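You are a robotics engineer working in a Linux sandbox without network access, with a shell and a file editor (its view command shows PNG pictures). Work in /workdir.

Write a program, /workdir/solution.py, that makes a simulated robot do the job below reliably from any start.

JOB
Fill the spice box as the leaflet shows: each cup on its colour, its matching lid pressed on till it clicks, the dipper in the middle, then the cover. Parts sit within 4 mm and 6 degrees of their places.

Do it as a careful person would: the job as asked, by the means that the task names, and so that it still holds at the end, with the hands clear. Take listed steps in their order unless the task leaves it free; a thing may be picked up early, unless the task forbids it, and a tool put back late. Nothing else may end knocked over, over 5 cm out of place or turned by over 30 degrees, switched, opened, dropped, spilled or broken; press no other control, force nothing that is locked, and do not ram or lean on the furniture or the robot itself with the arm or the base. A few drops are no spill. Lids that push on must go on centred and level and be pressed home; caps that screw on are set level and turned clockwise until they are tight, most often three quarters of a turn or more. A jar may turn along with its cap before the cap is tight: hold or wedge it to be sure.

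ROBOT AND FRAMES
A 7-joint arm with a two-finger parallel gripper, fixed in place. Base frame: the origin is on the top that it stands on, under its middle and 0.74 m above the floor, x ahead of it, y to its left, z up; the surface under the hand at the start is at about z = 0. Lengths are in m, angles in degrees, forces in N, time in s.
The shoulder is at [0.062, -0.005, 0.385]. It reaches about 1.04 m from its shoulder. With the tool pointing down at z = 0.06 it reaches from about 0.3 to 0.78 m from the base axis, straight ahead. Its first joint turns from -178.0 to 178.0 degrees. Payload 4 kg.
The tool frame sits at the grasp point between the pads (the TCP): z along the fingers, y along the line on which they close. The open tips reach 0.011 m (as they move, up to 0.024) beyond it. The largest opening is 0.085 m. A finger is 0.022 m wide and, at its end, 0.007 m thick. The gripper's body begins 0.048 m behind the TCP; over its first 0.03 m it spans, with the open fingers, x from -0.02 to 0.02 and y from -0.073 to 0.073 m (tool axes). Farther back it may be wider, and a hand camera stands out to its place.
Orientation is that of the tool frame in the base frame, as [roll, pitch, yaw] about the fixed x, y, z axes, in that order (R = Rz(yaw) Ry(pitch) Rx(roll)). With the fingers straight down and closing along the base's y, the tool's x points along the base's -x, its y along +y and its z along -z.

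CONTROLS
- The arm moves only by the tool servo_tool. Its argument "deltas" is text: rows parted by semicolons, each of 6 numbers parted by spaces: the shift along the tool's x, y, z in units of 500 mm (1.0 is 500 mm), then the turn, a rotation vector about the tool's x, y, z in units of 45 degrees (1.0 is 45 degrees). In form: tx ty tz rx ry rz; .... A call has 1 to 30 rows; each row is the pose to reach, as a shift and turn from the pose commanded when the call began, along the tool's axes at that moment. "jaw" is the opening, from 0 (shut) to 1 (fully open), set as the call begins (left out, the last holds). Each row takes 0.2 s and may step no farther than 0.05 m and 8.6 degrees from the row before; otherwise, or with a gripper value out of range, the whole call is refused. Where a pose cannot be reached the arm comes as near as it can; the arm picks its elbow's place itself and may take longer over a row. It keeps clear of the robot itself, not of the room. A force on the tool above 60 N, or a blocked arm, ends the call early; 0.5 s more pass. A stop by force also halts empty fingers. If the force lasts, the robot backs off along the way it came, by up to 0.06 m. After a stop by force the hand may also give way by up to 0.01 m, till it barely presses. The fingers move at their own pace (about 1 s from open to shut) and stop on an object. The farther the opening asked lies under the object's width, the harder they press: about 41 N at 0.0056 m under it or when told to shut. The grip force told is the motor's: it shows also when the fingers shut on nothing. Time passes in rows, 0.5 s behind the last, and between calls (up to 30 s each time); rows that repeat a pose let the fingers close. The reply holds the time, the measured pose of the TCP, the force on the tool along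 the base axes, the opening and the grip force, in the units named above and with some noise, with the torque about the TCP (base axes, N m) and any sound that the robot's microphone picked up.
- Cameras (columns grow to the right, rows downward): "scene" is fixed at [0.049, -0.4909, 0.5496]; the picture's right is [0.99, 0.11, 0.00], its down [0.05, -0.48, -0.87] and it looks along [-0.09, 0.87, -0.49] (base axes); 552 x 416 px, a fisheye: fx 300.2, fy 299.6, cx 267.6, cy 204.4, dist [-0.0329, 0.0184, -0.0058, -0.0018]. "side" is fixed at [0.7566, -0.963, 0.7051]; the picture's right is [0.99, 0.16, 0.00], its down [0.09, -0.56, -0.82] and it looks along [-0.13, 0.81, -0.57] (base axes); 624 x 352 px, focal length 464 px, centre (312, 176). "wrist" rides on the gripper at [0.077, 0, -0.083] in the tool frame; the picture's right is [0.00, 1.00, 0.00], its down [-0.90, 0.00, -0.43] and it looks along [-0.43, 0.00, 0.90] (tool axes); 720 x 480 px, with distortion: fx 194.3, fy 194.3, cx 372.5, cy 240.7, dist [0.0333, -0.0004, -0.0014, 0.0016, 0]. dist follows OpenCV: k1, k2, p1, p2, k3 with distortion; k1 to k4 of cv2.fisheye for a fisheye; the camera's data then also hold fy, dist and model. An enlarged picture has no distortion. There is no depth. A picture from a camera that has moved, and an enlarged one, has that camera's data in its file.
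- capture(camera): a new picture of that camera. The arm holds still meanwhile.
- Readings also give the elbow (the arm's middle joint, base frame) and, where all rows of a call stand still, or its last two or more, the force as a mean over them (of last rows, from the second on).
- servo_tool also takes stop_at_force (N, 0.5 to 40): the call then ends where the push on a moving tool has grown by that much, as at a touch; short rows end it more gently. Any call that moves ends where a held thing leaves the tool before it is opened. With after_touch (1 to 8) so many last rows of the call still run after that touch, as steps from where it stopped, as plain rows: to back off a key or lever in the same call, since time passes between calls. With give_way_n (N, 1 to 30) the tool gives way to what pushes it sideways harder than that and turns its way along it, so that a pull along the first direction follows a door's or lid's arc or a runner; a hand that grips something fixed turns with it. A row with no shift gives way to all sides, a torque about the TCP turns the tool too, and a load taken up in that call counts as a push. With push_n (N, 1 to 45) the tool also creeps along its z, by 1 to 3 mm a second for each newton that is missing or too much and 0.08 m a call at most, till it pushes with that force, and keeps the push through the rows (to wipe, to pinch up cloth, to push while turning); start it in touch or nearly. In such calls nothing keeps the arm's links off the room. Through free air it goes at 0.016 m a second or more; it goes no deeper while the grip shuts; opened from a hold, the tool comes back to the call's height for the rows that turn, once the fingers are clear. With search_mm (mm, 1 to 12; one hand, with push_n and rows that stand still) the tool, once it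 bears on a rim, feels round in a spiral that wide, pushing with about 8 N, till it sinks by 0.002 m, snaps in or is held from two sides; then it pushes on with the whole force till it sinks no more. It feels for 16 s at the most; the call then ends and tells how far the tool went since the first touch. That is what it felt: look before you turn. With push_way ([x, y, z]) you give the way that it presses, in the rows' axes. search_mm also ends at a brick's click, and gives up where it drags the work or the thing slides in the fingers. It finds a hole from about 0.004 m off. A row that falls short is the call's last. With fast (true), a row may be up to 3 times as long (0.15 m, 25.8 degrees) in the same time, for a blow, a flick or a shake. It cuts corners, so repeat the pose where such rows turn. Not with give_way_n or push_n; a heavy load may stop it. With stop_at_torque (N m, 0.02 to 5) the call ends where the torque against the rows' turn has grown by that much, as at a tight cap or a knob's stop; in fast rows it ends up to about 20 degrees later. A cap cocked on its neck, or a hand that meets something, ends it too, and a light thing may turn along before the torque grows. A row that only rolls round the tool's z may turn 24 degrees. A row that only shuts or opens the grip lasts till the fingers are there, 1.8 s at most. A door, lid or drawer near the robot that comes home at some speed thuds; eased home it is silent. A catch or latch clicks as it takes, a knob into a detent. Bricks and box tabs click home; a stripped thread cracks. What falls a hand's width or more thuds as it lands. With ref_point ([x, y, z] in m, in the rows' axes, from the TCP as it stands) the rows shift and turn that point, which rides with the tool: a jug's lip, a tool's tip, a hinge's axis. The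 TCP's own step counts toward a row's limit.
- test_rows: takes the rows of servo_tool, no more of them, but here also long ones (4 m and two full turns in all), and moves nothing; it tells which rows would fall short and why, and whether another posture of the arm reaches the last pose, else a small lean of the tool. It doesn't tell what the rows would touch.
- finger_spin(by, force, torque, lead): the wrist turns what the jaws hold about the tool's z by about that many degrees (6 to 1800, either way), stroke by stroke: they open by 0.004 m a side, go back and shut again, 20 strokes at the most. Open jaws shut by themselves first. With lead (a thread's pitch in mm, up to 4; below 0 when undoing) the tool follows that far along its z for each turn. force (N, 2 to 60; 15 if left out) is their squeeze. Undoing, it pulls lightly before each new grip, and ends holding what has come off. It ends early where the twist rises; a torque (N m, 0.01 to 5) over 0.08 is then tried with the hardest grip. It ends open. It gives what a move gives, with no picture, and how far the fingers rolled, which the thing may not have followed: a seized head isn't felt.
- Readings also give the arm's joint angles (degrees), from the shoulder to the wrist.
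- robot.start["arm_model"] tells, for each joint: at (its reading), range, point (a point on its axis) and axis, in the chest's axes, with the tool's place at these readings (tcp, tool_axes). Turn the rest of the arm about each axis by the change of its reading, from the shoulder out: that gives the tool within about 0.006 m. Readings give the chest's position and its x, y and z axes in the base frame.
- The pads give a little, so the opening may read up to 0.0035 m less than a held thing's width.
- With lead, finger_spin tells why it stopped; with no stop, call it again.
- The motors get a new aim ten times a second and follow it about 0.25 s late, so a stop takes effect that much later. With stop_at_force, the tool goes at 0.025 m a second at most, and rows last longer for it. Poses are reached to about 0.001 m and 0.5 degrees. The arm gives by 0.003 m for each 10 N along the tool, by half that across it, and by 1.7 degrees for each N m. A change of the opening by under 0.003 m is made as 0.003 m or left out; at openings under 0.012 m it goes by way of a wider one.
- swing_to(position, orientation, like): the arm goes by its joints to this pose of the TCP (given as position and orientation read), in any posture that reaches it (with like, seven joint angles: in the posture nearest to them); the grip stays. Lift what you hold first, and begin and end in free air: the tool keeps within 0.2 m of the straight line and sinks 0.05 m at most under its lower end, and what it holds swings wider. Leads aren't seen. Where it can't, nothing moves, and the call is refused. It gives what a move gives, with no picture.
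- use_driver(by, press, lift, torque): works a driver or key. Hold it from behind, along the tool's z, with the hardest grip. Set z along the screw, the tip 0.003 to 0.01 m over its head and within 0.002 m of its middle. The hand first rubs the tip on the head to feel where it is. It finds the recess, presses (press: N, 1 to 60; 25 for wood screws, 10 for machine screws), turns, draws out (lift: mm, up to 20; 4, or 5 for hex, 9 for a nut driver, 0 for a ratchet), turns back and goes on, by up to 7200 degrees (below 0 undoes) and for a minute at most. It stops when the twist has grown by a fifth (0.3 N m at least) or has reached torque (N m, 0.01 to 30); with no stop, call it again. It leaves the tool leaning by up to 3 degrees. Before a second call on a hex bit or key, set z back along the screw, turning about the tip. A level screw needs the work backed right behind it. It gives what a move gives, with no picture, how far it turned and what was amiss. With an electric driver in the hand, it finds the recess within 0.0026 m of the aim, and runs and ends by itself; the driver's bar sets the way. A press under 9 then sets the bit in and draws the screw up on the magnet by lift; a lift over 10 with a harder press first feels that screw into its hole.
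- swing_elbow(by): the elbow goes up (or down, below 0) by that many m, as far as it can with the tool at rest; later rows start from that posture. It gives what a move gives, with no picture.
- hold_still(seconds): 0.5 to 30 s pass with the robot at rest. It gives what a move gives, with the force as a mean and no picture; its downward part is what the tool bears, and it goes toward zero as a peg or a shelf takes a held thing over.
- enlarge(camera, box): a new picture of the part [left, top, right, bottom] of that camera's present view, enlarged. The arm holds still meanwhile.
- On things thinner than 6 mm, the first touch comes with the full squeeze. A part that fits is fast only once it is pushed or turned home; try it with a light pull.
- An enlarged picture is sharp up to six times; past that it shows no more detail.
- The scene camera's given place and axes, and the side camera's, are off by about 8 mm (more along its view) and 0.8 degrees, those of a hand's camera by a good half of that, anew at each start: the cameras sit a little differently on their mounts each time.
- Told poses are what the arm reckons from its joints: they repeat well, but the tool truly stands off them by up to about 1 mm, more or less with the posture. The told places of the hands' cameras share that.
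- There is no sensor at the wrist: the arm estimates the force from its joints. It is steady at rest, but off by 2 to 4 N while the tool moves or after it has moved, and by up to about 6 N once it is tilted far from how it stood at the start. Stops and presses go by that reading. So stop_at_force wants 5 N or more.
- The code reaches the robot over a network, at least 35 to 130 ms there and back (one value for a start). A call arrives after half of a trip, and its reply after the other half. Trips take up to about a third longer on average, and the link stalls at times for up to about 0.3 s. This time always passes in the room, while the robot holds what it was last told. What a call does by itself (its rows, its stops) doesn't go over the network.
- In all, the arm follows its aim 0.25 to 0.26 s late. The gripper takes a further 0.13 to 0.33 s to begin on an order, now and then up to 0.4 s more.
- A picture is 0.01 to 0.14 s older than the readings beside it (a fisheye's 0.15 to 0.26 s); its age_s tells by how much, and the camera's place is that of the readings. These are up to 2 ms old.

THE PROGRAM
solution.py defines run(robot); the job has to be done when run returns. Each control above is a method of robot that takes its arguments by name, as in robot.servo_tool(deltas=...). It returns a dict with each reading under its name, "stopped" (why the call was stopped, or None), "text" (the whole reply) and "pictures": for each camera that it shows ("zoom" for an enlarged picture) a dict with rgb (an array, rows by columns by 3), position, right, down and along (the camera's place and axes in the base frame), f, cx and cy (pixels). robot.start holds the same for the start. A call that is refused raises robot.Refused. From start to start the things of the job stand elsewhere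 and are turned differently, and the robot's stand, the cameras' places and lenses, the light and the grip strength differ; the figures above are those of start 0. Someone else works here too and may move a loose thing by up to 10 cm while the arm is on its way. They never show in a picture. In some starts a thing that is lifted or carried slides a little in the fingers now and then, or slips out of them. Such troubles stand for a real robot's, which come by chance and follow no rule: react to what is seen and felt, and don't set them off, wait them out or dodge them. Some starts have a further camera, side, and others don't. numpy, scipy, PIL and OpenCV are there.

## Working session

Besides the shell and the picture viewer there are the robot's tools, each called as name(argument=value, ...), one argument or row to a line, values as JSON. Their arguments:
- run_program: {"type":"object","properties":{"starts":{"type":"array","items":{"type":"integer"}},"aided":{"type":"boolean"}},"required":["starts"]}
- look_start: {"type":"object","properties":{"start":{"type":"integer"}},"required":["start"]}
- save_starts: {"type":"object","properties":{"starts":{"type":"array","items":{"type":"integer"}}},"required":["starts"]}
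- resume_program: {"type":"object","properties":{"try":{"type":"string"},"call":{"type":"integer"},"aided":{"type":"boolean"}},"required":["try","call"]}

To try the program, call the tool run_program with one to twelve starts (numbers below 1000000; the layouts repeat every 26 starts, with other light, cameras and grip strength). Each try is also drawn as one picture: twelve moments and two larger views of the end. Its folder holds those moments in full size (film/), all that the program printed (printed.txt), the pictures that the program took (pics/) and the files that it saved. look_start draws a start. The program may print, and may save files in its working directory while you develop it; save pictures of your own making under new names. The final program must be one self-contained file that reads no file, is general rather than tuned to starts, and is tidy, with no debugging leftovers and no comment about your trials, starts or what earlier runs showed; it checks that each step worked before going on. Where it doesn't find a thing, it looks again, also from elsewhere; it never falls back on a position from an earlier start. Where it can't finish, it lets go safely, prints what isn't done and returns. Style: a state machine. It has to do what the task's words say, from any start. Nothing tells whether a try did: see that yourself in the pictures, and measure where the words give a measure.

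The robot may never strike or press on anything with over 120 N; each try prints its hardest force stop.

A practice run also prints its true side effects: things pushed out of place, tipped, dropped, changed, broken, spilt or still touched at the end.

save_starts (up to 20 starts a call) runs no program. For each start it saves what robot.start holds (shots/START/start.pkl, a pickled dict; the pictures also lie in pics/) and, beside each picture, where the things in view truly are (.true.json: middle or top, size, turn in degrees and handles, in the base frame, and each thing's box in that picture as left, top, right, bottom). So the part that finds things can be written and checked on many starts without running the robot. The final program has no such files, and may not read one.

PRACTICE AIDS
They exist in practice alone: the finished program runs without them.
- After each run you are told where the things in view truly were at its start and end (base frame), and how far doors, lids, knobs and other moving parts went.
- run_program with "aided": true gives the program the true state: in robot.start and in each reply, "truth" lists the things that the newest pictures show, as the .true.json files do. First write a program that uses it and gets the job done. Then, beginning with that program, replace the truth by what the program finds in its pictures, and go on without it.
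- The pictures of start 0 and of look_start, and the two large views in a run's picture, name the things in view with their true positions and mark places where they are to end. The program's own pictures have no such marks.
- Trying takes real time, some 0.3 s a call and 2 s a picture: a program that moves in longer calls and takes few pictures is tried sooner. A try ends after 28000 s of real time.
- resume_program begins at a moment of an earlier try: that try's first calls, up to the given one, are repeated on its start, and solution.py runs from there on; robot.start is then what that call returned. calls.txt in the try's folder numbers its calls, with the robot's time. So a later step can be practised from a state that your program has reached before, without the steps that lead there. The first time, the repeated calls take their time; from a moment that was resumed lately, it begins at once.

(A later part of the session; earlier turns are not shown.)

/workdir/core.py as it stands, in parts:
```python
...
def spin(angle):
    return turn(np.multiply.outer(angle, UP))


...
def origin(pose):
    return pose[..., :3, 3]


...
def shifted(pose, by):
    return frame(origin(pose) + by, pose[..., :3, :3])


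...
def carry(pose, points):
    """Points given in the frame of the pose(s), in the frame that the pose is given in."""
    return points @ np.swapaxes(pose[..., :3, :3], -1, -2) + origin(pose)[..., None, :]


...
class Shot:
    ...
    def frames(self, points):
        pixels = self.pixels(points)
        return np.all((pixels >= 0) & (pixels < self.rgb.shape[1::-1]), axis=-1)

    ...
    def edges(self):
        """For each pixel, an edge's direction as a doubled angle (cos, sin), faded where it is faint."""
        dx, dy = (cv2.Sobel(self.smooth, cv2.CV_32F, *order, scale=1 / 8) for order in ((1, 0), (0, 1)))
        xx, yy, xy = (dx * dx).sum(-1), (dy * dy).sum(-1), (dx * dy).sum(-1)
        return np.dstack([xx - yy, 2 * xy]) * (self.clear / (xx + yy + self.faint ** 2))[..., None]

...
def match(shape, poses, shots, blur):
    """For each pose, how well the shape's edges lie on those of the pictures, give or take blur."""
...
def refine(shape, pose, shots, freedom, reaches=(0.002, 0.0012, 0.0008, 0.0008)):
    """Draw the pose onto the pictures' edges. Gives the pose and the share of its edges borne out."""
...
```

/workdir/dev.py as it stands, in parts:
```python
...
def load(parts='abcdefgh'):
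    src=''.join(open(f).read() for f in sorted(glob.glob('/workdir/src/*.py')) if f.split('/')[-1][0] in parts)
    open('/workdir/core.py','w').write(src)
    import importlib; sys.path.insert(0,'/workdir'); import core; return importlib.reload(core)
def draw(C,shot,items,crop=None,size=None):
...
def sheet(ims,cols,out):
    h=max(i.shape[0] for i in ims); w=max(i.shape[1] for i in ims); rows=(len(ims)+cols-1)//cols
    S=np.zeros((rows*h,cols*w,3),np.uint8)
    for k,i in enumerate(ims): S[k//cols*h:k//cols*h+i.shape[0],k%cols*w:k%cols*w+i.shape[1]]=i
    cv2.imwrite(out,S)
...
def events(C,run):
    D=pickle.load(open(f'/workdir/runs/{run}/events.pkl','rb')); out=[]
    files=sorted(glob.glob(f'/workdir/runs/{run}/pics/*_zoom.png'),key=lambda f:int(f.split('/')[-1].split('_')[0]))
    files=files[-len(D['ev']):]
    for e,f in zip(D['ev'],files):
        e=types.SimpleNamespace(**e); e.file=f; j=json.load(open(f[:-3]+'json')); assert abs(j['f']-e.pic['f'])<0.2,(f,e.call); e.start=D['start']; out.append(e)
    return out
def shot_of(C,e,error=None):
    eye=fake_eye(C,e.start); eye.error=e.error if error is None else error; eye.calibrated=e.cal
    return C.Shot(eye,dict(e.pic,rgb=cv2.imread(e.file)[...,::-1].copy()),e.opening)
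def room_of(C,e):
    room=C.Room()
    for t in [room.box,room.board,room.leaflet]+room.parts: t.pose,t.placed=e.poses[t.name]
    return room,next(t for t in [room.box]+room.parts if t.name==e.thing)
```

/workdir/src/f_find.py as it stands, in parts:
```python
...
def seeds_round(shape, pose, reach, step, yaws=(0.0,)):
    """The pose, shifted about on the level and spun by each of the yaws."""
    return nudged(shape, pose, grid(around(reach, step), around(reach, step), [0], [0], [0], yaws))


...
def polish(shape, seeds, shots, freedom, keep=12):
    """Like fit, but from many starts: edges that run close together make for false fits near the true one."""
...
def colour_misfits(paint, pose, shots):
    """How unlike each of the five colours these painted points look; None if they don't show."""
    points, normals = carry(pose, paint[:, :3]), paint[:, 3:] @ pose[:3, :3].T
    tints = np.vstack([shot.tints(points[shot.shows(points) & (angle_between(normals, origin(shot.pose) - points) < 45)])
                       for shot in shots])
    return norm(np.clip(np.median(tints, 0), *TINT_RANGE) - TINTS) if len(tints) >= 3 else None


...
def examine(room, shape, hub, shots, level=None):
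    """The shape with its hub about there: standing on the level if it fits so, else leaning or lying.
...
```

run_program(
  starts=[9,0,53,6,41,13],
  aided=true,
)

```text
start 9: the program ran to its end; ended at 518 s after 245 calls; force stops 0; side effects: none; picture: runs/011_start9/film.png
truly, at the start (base frame, m): spice box middle [0.277, -0.334, 0.024], turned 88.0 degrees; chilli cup middle [0.784, -0.348, 0.021], turned -88.0 degrees; turmeric cup middle [0.453, -0.302, 0.033], turned 0.0 degrees; pepper cup middle [0.471, -0.391, 0.033], turned 11.0 degrees; cardamom cup middle [0.646, -0.48, 0.021], turned -29.0 degrees; salt cup middle [0.575, -0.386, 0.033], turned 8.0 degrees; brass dipper middle [0.75, -0.202, 0.042], turned 90.0 degrees; spice box cover middle [0.028, -0.302, 0.062], turned 0.0 degrees; red knobbed lid middle [0.498, -0.196, 0.025], turned 121.0 degrees; yellow knobbed lid middle [0.628, -0.273, 0.025], turned -89.0 degrees; black knobbed lid middle [0.637, -0.174, 0.025], turned -93.0 degrees; green knobbed lid middle [0.549, -0.295, 0.025], turned -65.0 degrees; white knobbed lid middle [0.403, -0.149, 0.021], turned 97.0 degrees; pale work board middle [0.328, -0.302, 0.006], turned 180.0 degrees
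truly, at the end (base frame, m): spice box middle [0.278, -0.334, 0.024], turned 89.0 degrees; chilli cup middle [0.217, -0.332, 0.045], turned -164.0 degrees; turmeric cup middle [0.261, -0.274, 0.045], turned -12.0 degrees; pepper cup middle [0.471, -0.391, 0.033], turned 11.0 degrees; cardamom cup middle [0.646, -0.48, 0.021], turned -29.0 degrees; salt cup middle [0.258, -0.392, 0.045], turned -18.0 degrees; brass dipper middle [0.75, -0.202, 0.042], turned 90.0 degrees; spice box cover middle [0.028, -0.302, 0.062], turned 0.0 degrees; red knobbed lid middle [0.498, -0.196, 0.025], turned 121.0 degrees; yellow knobbed lid middle [0.628, -0.273, 0.025], turned -88.0 degrees; black knobbed lid middle [0.637, -0.174, 0.025], turned -92.0 degrees; green knobbed lid middle [0.549, -0.295, 0.025], turned -65.0 degrees; white knobbed lid middle [0.403, -0.149, 0.021], turned 97.0 degrees
white cup: it is not where it was set
white cup: it is not to be seen
white cup: it is not to be seen
white cup: it is not to be seen
white cup: it is not to be seen
white cup: it is not to be seen
white cup: it is not to be seen
white cup: it is not to be seen
Not done: white cup, green cup, black cup, yellow lid, red lid, white lid, green lid, black lid, dipper, cover.
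real 1684s calls 245 pics 105 elbow 0.45 mem 369

start 0: the program ran to its end; ended at 570 s after 280 calls; force stops 0; side effects: none; picture: runs/011_start0/film.png
truly, at the start (base frame, m): spice box middle [0.532, -0.201, 0.024], turned -132.0 degrees; chilli cup middle [0.293, 0.233, 0.033], turned -61.0 degrees; turmeric cup middle [0.459, -0.032, 0.033], turned 135.0 degrees; pepper cup middle [0.533, 0.014, 0.033], turned -135.0 degrees; cardamom cup middle [0.425, 0.25, 0.021], turned -37.0 degrees; salt cup middle [0.462, 0.095, 0.033], turned 135.0 degrees; brass dipper middle [0.219, 0.209, 0.03], turned -30.0 degrees; spice box cover middle [0.844, -0.371, 0.062], turned 133.0 degrees; red knobbed lid middle [0.332, -0.035, 0.025], turned 135.0 degrees; yellow knobbed lid middle [0.33, 0.114, 0.025], turned -127.0 degrees; black knobbed lid middle [0.215, 0.03, 0.025], turned -71.0 degrees; green knobbed lid middle [0.373, 0.055, 0.025], turned -135.0 degrees; white knobbed lid middle [0.37, -0.107, 0.025], turned -151.0 degrees; spice box leaflet middle [0.692, 0.112, 0.133], turned -48.0 degrees; pale work board middle [0.547, -0.12, 0.006], turned -45.0 degrees
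truly, at the end (base frame, m): spice box middle [0.532, -0.201, 0.024], turned -132.0 degrees; chilli cup middle [0.293, 0.233, 0.033], turned -61.0 degrees; turmeric cup middle [0.459, -0.032, 0.033], turned 135.0 degrees; pepper cup middle [0.533, 0.014, 0.033], turned -135.0 degrees; cardamom cup middle [0.425, 0.25, 0.021], turned -37.0 degrees; salt cup middle [0.462, 0.095, 0.033], turned 135.0 degrees; brass dipper middle [0.219, 0.209, 0.03], turned -30.0 degrees; spice box cover middle [0.844, -0.371, 0.062], turned 133.0 degrees; red knobbed lid middle [0.332, -0.035, 0.025], turned 135.0 degrees; yellow knobbed lid middle [0.33, 0.114, 0.025], turned -127.0 degrees; black knobbed lid middle [0.215, 0.03, 0.025], turned -71.0 degrees; green knobbed lid middle [0.373, 0.055, 0.025], turned -135.0 degrees; white knobbed lid middle [0.37, -0.107, 0.025], turned -151.0 degrees
truly, parts that move: light switch rocker turns from -7 (shut) to 7 (open) degrees: 7 at the start, 7 to 7 on the way, 7 at the end; door lever turns from 0 (shut) to 40 (open) degrees: -0 at the start, -0 to -0 on the way, -0 at the end
box: the leaflet is not to be seen
box: the leaflet is not to be seen
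box: the leaflet is not to be seen
box: the leaflet is not to be seen
box: the leaflet is not to be seen
box: the leaflet is not to be seen
box: the leaflet is not to be seen
box: the leaflet is not to be seen
Not done: yellow cup, red cup, white cup, green cup, black cup, yellow lid, red lid, white lid, green lid, black lid, dipper, cover.
real 1737s calls 280 pics 128 elbow 0.73 mem 364

start 53: the program ran to its end; ended at 436 s after 230 calls; force stops 0; side effects: none; picture: runs/011_start53/film.png
truly, at the start (base frame, m): spice box middle [0.296, -0.055, 0.024], turned -46.0 degrees; chilli cup middle [0.803, 0.187, 0.021], turned 43.0 degrees; turmeric cup middle [0.463, 0.036, 0.033], turned 45.0 degrees; pepper cup middle [0.53, -0.052, 0.033], turned 125.0 degrees; cardamom cup middle [0.753, 0.129, 0.033], turned -163.0 degrees; salt cup middle [0.59, 0.032, 0.033], turned 45.0 degrees; brass dipper middle [0.637, 0.317, 0.03], turned 57.0 degrees; spice box cover middle [0.163, -0.264, 0.062], turned 45.0 degrees; red knobbed lid middle [0.432, 0.187, 0.025], turned -138.0 degrees; yellow knobbed lid middle [0.615, 0.131, 0.025], turned -46.0 degrees; black knobbed lid middle [0.51, 0.276, 0.025], turned 31.0 degrees; green knobbed lid middle [0.498, 0.124, 0.025], turned 74.0 degrees; white knobbed lid middle [0.384, 0.085, 0.025], turned 149.0 degrees; pale work board middle [0.375, -0.052, 0.006], turned -135.0 degrees; spice box leaflet middle [0.588, -0.221, 0.133], turned -138.0 degrees
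truly, at the end (base frame, m): spice box middle [0.296, -0.056, 0.024], turned -46.0 degrees; chilli cup middle [0.341, -0.014, 0.045], turned 87.0 degrees; turmeric cup middle [0.351, -0.087, 0.045], turned 17.0 degrees; pepper cup middle [0.285, -0.118, 0.045], turned 107.0 degrees; cardamom cup middle [0.234, -0.065, 0.045], turned 101.0 degrees; salt cup middle [0.269, -0.001, 0.045], turned 37.0 degrees; brass dipper middle [0.297, -0.058, 0.054], turned -46.0 degrees; spice box cover middle [0.296, -0.057, 0.074], turned 103.0 degrees; red knobbed lid middle [0.341, -0.014, 0.072], turned -170.0 degrees; yellow knobbed lid middle [0.351, -0.087, 0.072], turned -80.0 degrees; black knobbed lid middle [0.285, -0.118, 0.072], turned -34.0 degrees; green knobbed lid middle [0.234, -0.065, 0.072], turned 39.0 degrees; white knobbed lid middle [0.269, -0.001, 0.072], turned 130.0 degrees; pale work board middle [0.375, -0.053, 0.006], turned -135.0 degrees; spice box leaflet middle [0.588, -0.221, 0.133], turned -138.0 degrees
truly, parts that move: light switch rocker turns from -7 (shut) to 7 (open) degrees: 7 at the start, 7 to 7 on the way, 7 at the end; door lever turns from 0 (shut) to 40 (open) degrees: -0 at the start, -0 to -0 on the way, -0 at the end
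The spice box is filled and covered.
real 1759s calls 230 pics 63 elbow 0.46 mem 340

start 6: the program ran to its end; ended at 539 s after 284 calls; force stops 0; side effects: none; picture: runs/011_start6/film.png
truly, at the start (base frame, m): spice box middle [0.389, 0.0, 0.024], turned -44.0 degrees; chilli cup middle [0.741, 0.164, 0.033], turned 167.0 degrees; turmeric cup middle [0.535, 0.108, 0.033], turned 45.0 degrees; pepper cup middle [0.569, 0.047, 0.033], turned -148.0 degrees; cardamom cup middle [0.853, 0.267, 0.021], turned -22.0 degrees; salt cup middle [0.67, 0.099, 0.033], turned 60.0 degrees; brass dipper middle [0.8, 0.333, 0.014], turned 131.0 degrees; spice box cover middle [0.234, -0.193, 0.062], turned 45.0 degrees; red knobbed lid middle [0.531, 0.234, 0.025], turned 45.0 degrees; yellow knobbed lid middle [0.682, 0.243, 0.025], turned -18.0 degrees; black knobbed lid middle [0.593, 0.382, 0.021], turned 126.0 degrees; green knobbed lid middle [0.596, 0.169, 0.025], turned 45.0 degrees; white knobbed lid middle [0.432, 0.22, 0.021], turned 32.0 degrees; spice box leaflet middle [0.627, -0.189, 0.133], turned -134.0 degrees; orange t-shirt middle [0.338, -0.482, 0.036], its own corners (two of the hem, then the upper outer ends) [[0.398, -0.535, 0.005], [0.341, -0.489, 0.005], [0.373, -0.377, 0.005], [0.323, -0.575, 0.005]], the middle of its top edge [0.295, -0.406, 0.009], 20% lying open; laundry tub middle [0.347, -0.477, 0.035], turned -135.0 degrees
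truly, at the end (base frame, m): spice box middle [0.39, 0.001, 0.024], turned -44.0 degrees; chilli cup middle [0.433, 0.047, 0.045], turned 131.0 degrees; turmeric cup middle [0.445, -0.025, 0.045], turned 49.0 degrees; pepper cup middle [0.381, -0.058, 0.045], turned -165.0 degrees; cardamom cup middle [0.328, -0.008, 0.045], turned -134.0 degrees; salt cup middle [0.361, 0.058, 0.045], turned 69.0 degrees; brass dipper middle [0.518, 0.22, 0.042], turned -67.0 degrees; spice box cover middle [0.234, -0.193, 0.062], turned 45.0 degrees; red knobbed lid middle [0.433, 0.047, 0.072], turned 25.0 degrees; yellow knobbed lid middle [0.445, -0.025, 0.072], turned -44.0 degrees; black knobbed lid middle [0.381, -0.058, 0.072], turned 105.0 degrees; green knobbed lid middle [0.328, -0.008, 0.072], turned 23.0 degrees; white knobbed lid middle [0.361, 0.058, 0.072], turned 13.0 degrees; pale work board middle [0.446, 0.019, 0.006], turned -135.0 degrees; spice box leaflet middle [0.627, -0.189, 0.133], turned -134.0 degrees
truly, parts that move: light switch rocker turns from -7 (shut) to 7 (open) degrees: 7 at the start, 7 to 7 on the way, 7 at the end
dipper: its pictures do not agree
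dipper: its pictures do not agree
dipper: the arm fell short of its goal
dipper: the arm fell short of its goal
dipper: the arm fell short of its goal
dipper: the arm fell short of its goal
dipper: the arm fell short of its goal
dipper: the arm fell short of its goal
Not done: dipper, cover.
real 2005s calls 284 pics 82 elbow 0.33 mem 338

start 41: the program ran to its end; ended at 531 s after 249 calls; force stops 0; side effects: none; picture: runs/011_start41/film.png
truly, at the start (base frame, m): spice box middle [0.283, 0.199, 0.024], turned -92.0 degrees; chilli cup middle [0.482, 0.621, 0.021], turned 64.0 degrees; turmeric cup middle [0.294, 0.352, 0.033], turned -175.0 degrees; pepper cup middle [0.363, 0.349, 0.033], turned -81.0 degrees; cardamom cup middle [0.343, 0.654, 0.033], turned 180.0 degrees; salt cup middle [0.39, 0.447, 0.033], turned 52.0 degrees; brass dipper middle [0.252, 0.731, 0.008], turned 21.0 degrees; spice box cover middle [0.276, -0.055, 0.062], turned 88.0 degrees; red knobbed lid middle [0.198, 0.459, 0.025], turned 88.0 degrees; yellow knobbed lid middle [0.292, 0.543, 0.025], turned 88.0 degrees; black knobbed lid middle [0.12, 0.54, 0.013], turned -37.0 degrees; green knobbed lid middle [0.29, 0.456, 0.025], turned 88.0 degrees; white knobbed lid middle [0.196, 0.372, 0.025], turned 88.0 degrees; pale work board middle [0.284, 0.244, 0.006], turned -92.0 degrees
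truly, at the end (base frame, m): spice box middle [0.284, 0.2, 0.024], turned -91.0 degrees; chilli cup middle [0.347, 0.199, 0.045], turned 40.0 degrees; turmeric cup middle [0.303, 0.141, 0.045], turned 155.0 degrees; pepper cup middle [0.363, 0.349, 0.033], turned -81.0 degrees; cardamom cup middle [0.343, 0.654, 0.033], turned 180.0 degrees; salt cup middle [0.305, 0.259, 0.045], turned 76.0 degrees; brass dipper middle [0.252, 0.731, 0.008], turned 21.0 degrees; spice box cover middle [0.276, -0.055, 0.062], turned 88.0 degrees; red knobbed lid middle [0.198, 0.459, 0.025], turned 88.0 degrees; yellow knobbed lid middle [0.292, 0.543, 0.025], turned 88.0 degrees; black knobbed lid middle [0.12, 0.54, 0.013], turned -37.0 degrees; green knobbed lid middle [0.29, 0.456, 0.025], turned 88.0 degrees; white knobbed lid middle [0.196, 0.372, 0.025], turned 88.0 degrees
truly, parts that move: light switch rocker turns from -7 (shut) to 7 (open) degrees: 7 at the start, 7 to 7 on the way, 7 at the end; door lever turns from 0 (shut) to 40 (open) degrees: -0 at the start, -0 to -0 on the way, -0 at the end
white cup: it is not where it was set
white cup: it is not to be seen
white cup: it is not to be seen
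white cup: it is not to be seen
white cup: it is not to be seen
white cup: it is not to be seen
white cup: it is not to be seen
white cup: it is not to be seen
Not done: white cup, green cup, black cup, yellow lid, red lid, white lid, green lid, black lid, dipper, cover.
real 1722s calls 249 pics 105 elbow 0.49 mem 378

start 13: the program ran to its end; ended at 546 s after 248 calls; force stops 0; side effects: none; picture: runs/011_start13/film.png
truly, at the start (base frame, m): spice box middle [0.378, -0.049, 0.024], turned -135.0 degrees; chilli cup middle [0.713, 0.049, 0.021], turned 120.0 degrees; turmeric cup middle [0.499, 0.071, 0.033], turned 45.0 degrees; pepper cup middle [0.564, 0.006, 0.033], turned 45.0 degrees; cardamom cup middle [0.817, 0.235, 0.021], turned -14.0 degrees; salt cup middle [0.625, 0.068, 0.033], turned 45.0 degrees; brass dipper middle [0.755, 0.285, 0.03], turned 63.0 degrees; spice box cover middle [0.198, -0.229, 0.062], turned 45.0 degrees; red knobbed lid middle [0.495, 0.198, 0.025], turned 45.0 degrees; yellow knobbed lid middle [0.668, 0.214, 0.025], turned -94.0 degrees; black knobbed lid middle [0.522, 0.315, 0.02], turned -22.0 degrees; green knobbed lid middle [0.56, 0.133, 0.025], turned 45.0 degrees; white knobbed lid middle [0.453, 0.131, 0.025], turned -41.0 degrees; spice box leaflet middle [0.602, -0.208, 0.133], turned -135.0 degrees; pale work board middle [0.41, -0.017, 0.006], turned -135.0 degrees
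truly, at the end (base frame, m): spice box middle [0.378, -0.049, 0.024], turned -135.0 degrees; chilli cup middle [0.42, -0.092, 0.045], turned 107.0 degrees; turmeric cup middle [0.349, -0.104, 0.045], turned 18.0 degrees; pepper cup middle [0.564, 0.006, 0.033], turned 45.0 degrees; cardamom cup middle [0.817, 0.235, 0.021], turned -14.0 degrees; salt cup middle [0.432, -0.021, 0.045], turned 67.0 degrees; brass dipper middle [0.755, 0.285, 0.03], turned 63.0 degrees; spice box cover middle [0.198, -0.229, 0.062], turned 45.0 degrees; red knobbed lid middle [0.495, 0.198, 0.025], turned 45.0 degrees; yellow knobbed lid middle [0.668, 0.214, 0.025], turned -94.0 degrees; black knobbed lid middle [0.522, 0.315, 0.02], turned -22.0 degrees; green knobbed lid middle [0.56, 0.133, 0.025], turned 45.0 degrees; white knobbed lid middle [0.453, 0.131, 0.025], turned -41.0 degrees
truly, parts that move: light switch rocker turns from -7 (shut) to 7 (open) degrees: 7 at the start, 7 to 7 on the way, 7 at the end
red cup: it is not where it was
white cup: it does not sit as it should
white cup: it is not to be seen
white cup: it is not to be seen
white cup: it is not to be seen
white cup: it is not to be seen
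white cup: it is not to be seen
white cup: it is not to be seen
white cup: it is not to be seen
Not done: white cup, green cup, black cup, yellow lid, red lid, white lid, green lid, black lid, dipper, cover.
real 1774s calls 248 pics 108 elbow 0.46 mem 366
```

```bash
cd /workdir; tail -12 /tmp/top.txt | cut -c1-100; for s in 9 41 13; do grep -A3 -m1 "CHECK .white cup" runs/011_start$s/log.txt | cut -c1-150; done; grep -A3 -m2 "APPROACH .red cup" runs/011_start13/log.txt | cut -c1-150; head -12 runs/011_start0/log.txt; grep -h -A1 "felt\|feel\|search" runs/011*/log.txt | cut -c1-330 | head -20
cat > t16.py <<'EOF'
from dev import *
C=load('abcdefgh'); np.set_printoptions(precision=1,suppress=True,legacy='1.25',linewidth=200); ims=[]
for run in ('011_start9','011_start41','011_start13','011_start53'):
  for e in events(C,run):
    if e.state=='check' and e.thing=='white cup':
        room,t=room_of(C,e); s=shot_of(C,e); p,q=C.examine(room,t.shape,t.middle,[s],e.goal[2,3])
        p2,q2=C.polish(C.CUP,C.seeds_round(C.CUP,e.goal,0.003,0.001),[s],C.SLIDES); print(run,q,q2,C.origin(p2-e.goal)*1000,C.colour_misfits(t.shape.paint,p2,[s]))
        ims.append(draw(C,s,[(t.shape,p,(255,0,255)),(t.shape,p2,(0,255,0))]))
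sheet(ims,2,'v/a.png')
EOF
python3 t16.py
```

```text
%Cpu(s):  0.0 us,  2.4 sy,  0.0 ni, 90.5 id,  0.0 wa,  0.0 hi,  0.0 si,  7.1 st 
MiB Mem :   3984.7 total,   2674.8 free,   1255.0 used,    277.1 buff/cache     
MiB Swap:      0.0 total,      0.0 free,      0.0 used.   2729.7 avail Mem 

  PID USER      PR  NI    VIRT    RES    SHR S  %CPU  %MEM     TIME+ COMMAND
 3015 agent     20   0  576752 186276  58488 S   5.0   4.6   1:13.53 python3.13
    1 root      10 -10   72492  19172  10128 S   0.0   0.5   0:24.67 process_a+
    2 root      20   0       0      0      0 S   0.0   0.0   0:00.00 kthreadd
    3 root      20   0       0      0      0 S   0.0   0.0   0:00.00 pool_work+
    4 root       0 -20       0      0      0 I   0.0   0.0   0:00.00 kworker/R+
    5 root       0 -20       0      0      0 I   0.0   0.0   0:00.00 kworker/R+
    6 root       0 -20       0      0      0 I   0.0   0.0   0:00.00 kworker/R+
#78 582s t=155 CHECK [white cup]
      examine 1 [ 256.3 -386.    12.4] t1.0 y52 share 0.80
   !! Trouble('it is not where it was set')
#79 584s t=155 RECOVER [white cup]
#75 554s t=144 CHECK [white cup]
      examine 1 [303.4 252.7  12.3] t0.6 y-119 share 0.78
   !! Trouble('it is not where it was set')
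#76 556s t=144 RECOVER [white cup]
#81 639s t=166 CHECK [white cup]
      examine 1 [420.8 -24.2   7.7] t18.1 y-11 share 0.62
   !! Trouble('it does not sit as it should')
#82 640s t=166 RECOVER [white cup]
#44 346s t=95 APPROACH [red cup]
      plan_grasp w50 lean 0 pick twist 43 lean [0. 0. 0.]
      examine 1 [714.5  48.7   0. ] t0.0 y-1 share 0.21
   !! Trouble('it is not where it was')
--
#49 377s t=104 APPROACH [red cup]
      plan_grasp w50 lean 6 pick twist 12 lean [-0. -6.  0.]
      examine 1 [793.2  21.9   0. ] t0.0 y8 share 0.79
      red cup [793.2  21.9   0. ] t0.0 ERR [-0.8 -0.1  0. ] t0 y120.0 
#0 0s t=0 SURVEY [box]
      find_box None
      find_box [ 531.8 -201.2   12. ] t0.0 y11 share 0.62
      calibrate [ 532.4 -201.    12. ] [ 0.4 -0.3 -2.3] [-0.19, -0.04, -0.03]
      find_cover [  94.2 -749.7   12. ] t0.0 y0 share 0.32
      find_cover [ 844.6 -373.    12. ] t0.0 y0 share 0.45
      find_board [ 659.1 -234.8    0. ] t0.0 y-46 share 0.69
      find_leaflet [765.6  26.    0. ] t0.0 y-49 share 0.38
      find_leaflet [764.   26.7   0. ] t0.0 y-50 share 0.37
   !! Trouble('the leaflet is not to be seen')
#35 242s t=71 RECOVER [box]
#35 242s t=71 SURVEY [box]
011_start9 0.8038176758095671 0.7756907375068663 [ 1.8  0.4 -0. ] [0.8 0.8 0.  0.9 0.9]
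011_start41 0.7845968087590681 0.7598816294671796 [0.9 0.8 0. ] [0.9 0.9 0.1 0.9 0.9]
011_start13 0.6168691979148321 0.8006676283678787 [-1.4 -0.1  0. ] [0.9 0.9 0.1 0.9 0.9]
011_start53 0.7585565241242956 0.7493155591647016 [-1.  -1.5  0. ] [0.9 0.8 0.  0.9 0.8]
```

View /workdir/v/a.png

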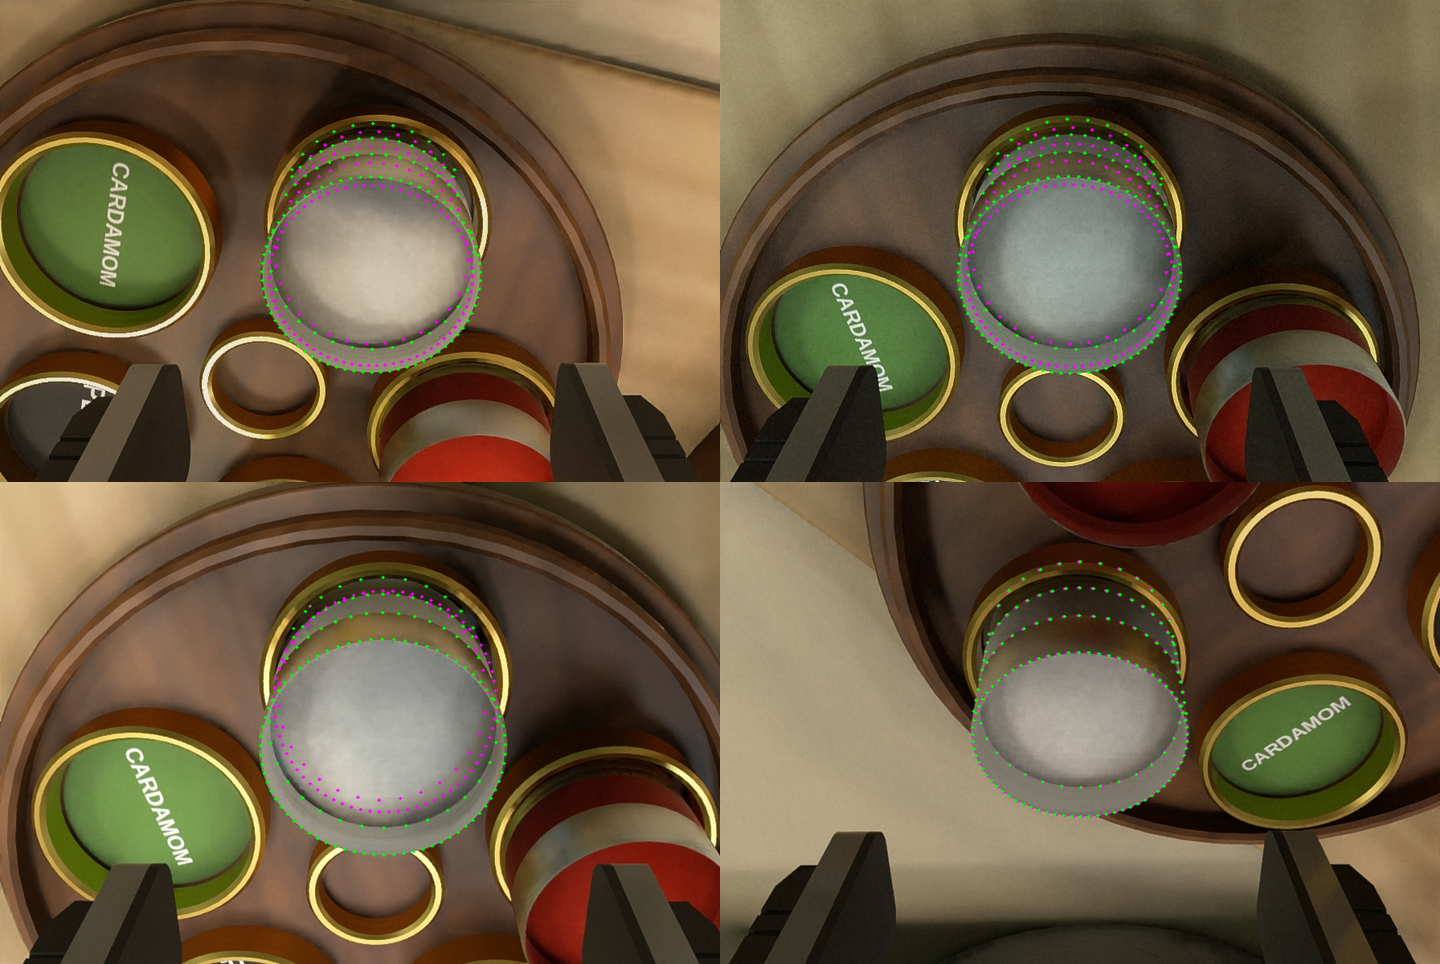

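```bash
cd /workdir && grep -n -A150 -m1 "APPROACH .dipper" runs/011_start6/log.txt | sed 's/stopped in row.*/STOP/' | cut -d- -f2- | cut -c1-140 | grep -v "CHOOSE\|  fit" | head -105
cat > t17.py <<'EOF'
from dev import *
C=load('abcdefgh'); np.set_printoptions(precision=1,suppress=True,legacy='1.25',linewidth=200); ims=[]
E=events(C,'011_start0')[:16]; O=[e for e in E if e.pic['f']<206]; print(len(O))
room,_=room_of(C,E[-1]); S=[shot_of(C,e,E[-1].error) for e in O[:8]]
for s in S: s.eye.calibrated=True
tb=C.shifted(C.spin(-45.),[0.547,-0.12,0]); tl=C.shifted(C.spin(-48.),[0.692,0.112,0])
for sh,p in((C.BOARD,tb),(C.BOARD,room.board.pose),(C.LEAFLET,tl)):
    print(C.match(sh,p[None],S,0.005),C.refine(sh,p,S,C.SLIDES_AND_SPINS)[1],[round(s.frames(C.carry(p,sh.edges[:,:3])).mean(),1) for s in S])
sheet([cv2.resize(draw(C,s,[(C.BOARD,tb,(255,0,255)),(C.LEAFLET,tl,(0,0,255)),(C.BOARD,room.board.pose,(255,255,0))]),None,fx=0.66,fy=0.66) for s in S],3,'v/a.png')
EOF
python3 t17.py
```

```text
288:#200 1524s t=375 APPROACH [dipper]
      plan_grasp w28 lean 108 pick twist 22 lean [ -2.8 -21.2   0. ]
      examine 1 [778.8 313.   13.8] t88.3 y131 share 0.66
      dipper [778.8 313.   13.8] t88.3 y130.7 ERR [1.1 0.2 0.7] t88 y131.0 
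#203 1541s t=382 APPROACH [dipper]
      plan_grasp w28 lean 108 pick twist 21 lean [ -1.5 -19.7   0. ]
      examine 2 [778.9 312.7  13.5] t88.4 y130 share 0.70
      dipper [778.9 312.7  13.5] t88.4 y130.4 ERR [1.  0.1 0.3] t88 y131.0 
#205 1553s t=387 APPROACH [dipper]
      plan_grasp w28 lean 108 pick twist 23 lean [  4.7 -19.6   0. ]
      examine 2 [778.9 312.6  13.5] t88.6 y131 share 0.72
      dipper [778.9 312.6  13.5] t88.6 y131.1 ERR [ 1.  -0.1  0.3] t88 y131.0 
#207 1562s t=390 APPROACH [dipper]
      plan_grasp w28 lean 108 pick twist 20 lean [ -4.4 -19.4   0. ]
      examine 2 [779.8 313.2  18.6] t92.9 y138 share 0.60
      dipper [779.8 313.2  18.6] t92.9 y137.8 ERR [1.5 0.8 3. ] t88 y131.0 
#209 1573s t=394 APPROACH [dipper]
      plan_grasp w28 lean 108 pick twist 20 lean [ -6.5 -15.    0. ]
      examine 2 [779.3 312.2  11.7] t88.4 y132 share 0.63
   !! Trouble('its pictures do not agree')
#211 1581s t=397 RECOVER [dipper]
#211 1581s t=397 SEEK [dipper]
      dipper [778.9 312.7  14.3] t88.8 y130.9 ERR [1.  0.1 1. ] t88 y131.0 
#213 1591s t=401 APPROACH [dipper]
      plan_grasp w28 lean 108 pick twist 23 lean [  4.3 -19.2   0. ]
      examine 1 [778.8 312.6  14. ] t90.0 y132 share 0.66
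      dipper [778.8 312.6  14. ] t90.0 y132.3 ERR [ 1.  -0.2 -0.1] t88 y131.0 
#215 1607s t=405 APPROACH [dipper]
      plan_grasp w28 lean 108 pick twist 20 lean [ -5.4 -17.9   0. ]
      examine 2 [778.8 312.8  13.9] t88.5 y131 share 0.75
      dipper [778.8 312.8  13.9] t88.5 y130.7 ERR [0.8 0.1 0.7] t88 y131.0 
#217 1619s t=410 APPROACH [dipper]
      plan_grasp w28 lean 108 pick twist 23 lean [  4.4 -19.4   0. ]
      examine 2 [779.  312.6  14.8] t88.7 y131 share 0.71
      dipper [779.  312.6  14.8] t88.7 y131.3 ERR [0.9 0.2 1.5] t88 y131.0 
#219 1630s t=413 GRIP [dipper]
      #220 [778.7 307.3  65.7] F [-1.0, -1.8, 0.2] op 46.3 0.0 
      #221 [784.6 316.3  32.6] F [0.3, -1.1, 1.3] op 46.3 0.0 8.0
      #222 [784.7 316.2  32.8] F [0.3, -1.2, 1.4] op 27.1 24.4 
#222 1651s t=420 CARRY_OVER [dipper]
      plan_landing [539.4 217.2  26.3] stopover True twist 152
#224 1678s t=427 ALIGN [dipper]
      find_held [539.8 217.8 103.2] t89.1 y-97 share 0.70 slid [-0.3  4.1  1.3] turn [ 9.3 -0.5  3.6]
      plan_landing [539.4 217.2  26. ] stopover True twist 153
#227 1693s t=430 SET_DOWN [dipper]
      #228 [532.5 218.2  44.8] F [0.1, 0.8, 1.1] op 27.1 23.9 8.0 STOP
      short -0.4 lateral [ 0.2 -0.1]
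#228 1706s t=433 RELEASE [dipper]
      #229 [532.5 218.2  44.7] F [0.3, 0.6, 0.9] op 39.1 0.1 
      #230 [556.3 222.3 110.6] F [1.4, 1.7, 0.4] op 39.1 0.0 
#230 1715s t=436 CHECK [dipper]
      dipper [539.4 217.2  26. ] t89.1 y-96.1 ERR [0.5 0.9 0.4] t88 y-97.0 goal [539.4 217.2  26. ] y-96.1
#230 1715s t=436 APPROACH [dipper]
      plan_grasp w28 lean 48 pick twist -49 lean [ -4.9 -41.    0. ]
      examine 1 [540.1 216.8  26. ] t88.5 y-97 share 0.64
      dipper [540.1 216.8  26. ] t88.5 y-96.9 ERR [1.2 0.4 0.8] t88 y-97.0 
#232 1727s t=441 APPROACH [dipper]
      plan_grasp w28 lean 36 pick twist -55 lean [  1.5 -52.5   0. ]
      examine 2 [540.1 217.   25.2] t89.4 y-96 share 0.69
      dipper [540.1 217.   25.2] t89.4 y-95.9 ERR [ 1.2  0.7 -0.5] t88 y-97.0 
#235 1745s t=449 APPROACH [dipper]
      plan_grasp w28 lean 48 pick twist -49 lean [ -3.6 -41.3   0. ]
      examine 2 [540.  217.   25.3] t89.5 y-96 share 0.75
      dipper [540.  217.   25.3] t89.5 y-95.7 ERR [ 1.1  0.8 -0.5] t88 y-97.0 
#237 1757s t=453 APPROACH [dipper]
      plan_grasp w28 lean 60 pick twist 136 lean [ 4.9 29.4  0. ]
      examine 2 [539.9 216.4  25.7] t89.8 y-99 share 0.50
      dipper [539.9 216.4  25.7] t89.8 y-99.2 ERR [ 1.3  2.2 -0.2] t88 y-97.0 
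#240 1778s t=463 APPROACH [dipper]
      plan_grasp w2 lean 36 pick twist -66 lean [ -3.5 -53.8   0. ]
      examine 2 [539.9 217.2  26.1] t92.1 y-93 share 0.67
   !! Trouble('its pictures do not agree')
#243 1797s t=472 RECOVER [dipper]
#243 1797s t=472 SEEK [dipper]
      dipper [542.  219.   28.7] t99.6 y-95.4 ERR [ 3.5  2.4 -2.3] t88 y-97.0 
#245 1807s t=477 APPROACH [dipper]
      plan_grasp w28 lean 48 pick twist -54 lean [ -4.9 -51.5   0. ]
      examine 1 [539.7 216.5  25.9] t88.7 y-97 share 0.61
      dipper [539.7 216.5  25.9] t88.7 y-97.1 ERR [0.9 0.6 0.6] t88 y-97.0 
#247 1819s t=482 APPROACH [dipper]
      plan_grasp w28 lean 48 pick twist -49 lean [  5.1 -40.6   0. ]
      examine 2 [539.7 216.8  26. ] t89.0 y-97 share 0.73
      dipper [539.7 216.8  26. ] t89.0 y-96.7 ERR [0.9 0.8 0.5] t88 y-97.0 
#249 1834s t=488 GRIP [dipper]
      #250 [490.8 218.   66.4] F [-1.1, -1.5, 0.5] op 46.3 0.0 
      #251 [513.4 217.6  40.2] F [-2.3, -1.1, 1.7] op 46.3 0.1 8.0
      #252 [513.5 217.6  40.4] F [-2.2, -1.2, 1.9] op 27.1 24.5 
#252 1850s t=496 CARRY_OVER [dipper]
      plan_landing [530.4 218.   12. ] stopover True twist 53
   !! Trouble('the arm fell short of its goal')
#255 1882s t=503 RECOVER [dipper]
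      find_held [519.9 226.4 108.5] t24.3 y-60 share 0.61 slid [-0.7  1.3  0.7] turn [ 1.5 -1.   0.5]
#257 1888s t=504 CARRY_OVER [dipper]
      plan_landing [530.4 218.   12. ] stopover True twist 54
   !! Trouble('the arm fell short of its goal')
#259 1894s t=507 RECOVER [dipper]
      find_held [519.9 226.2 109.5] t24.0 y-59 share 0.61 slid [ 0.1 -0.3 -0.1] turn [-1.2  0.3  0.2]
#261 1898s t=508 CARRY_OVER [dipper]
      plan_landing [530.4 218.   12. ] stopover True twist 54
   !! Trouble('the arm fell short of its goal')
#263 1906s t=510 RECOVER [dipper]
      find_held [518.8 225.9 109.2] t23.9 y-59 share 0.60 slid [-0.1  0.4  0.1] turn [ 0.4 -0.1  0.8]
#265 1911s t=511 CARRY_OVER [dipper]
      plan_landing [530.4 218.   12. ] stopover True twist 55
   !! Trouble('the arm fell short of its goal')
13
[0.4] 0.35005305066246245 [0.9, 0.7, 0.7, 1.0, 0.7, 1.0, 1.0, 0.5]
[0.4] 0.38923818082542266 [0.7, 0.6, 0.6, 0.7, 1.0, 1.0, 0.9, 0.5]
[1.] 0.4509860426583099 [0.4, 0.5, 0.6, 0.5, 0.4, 0.9, 1.0, 0.6]
```

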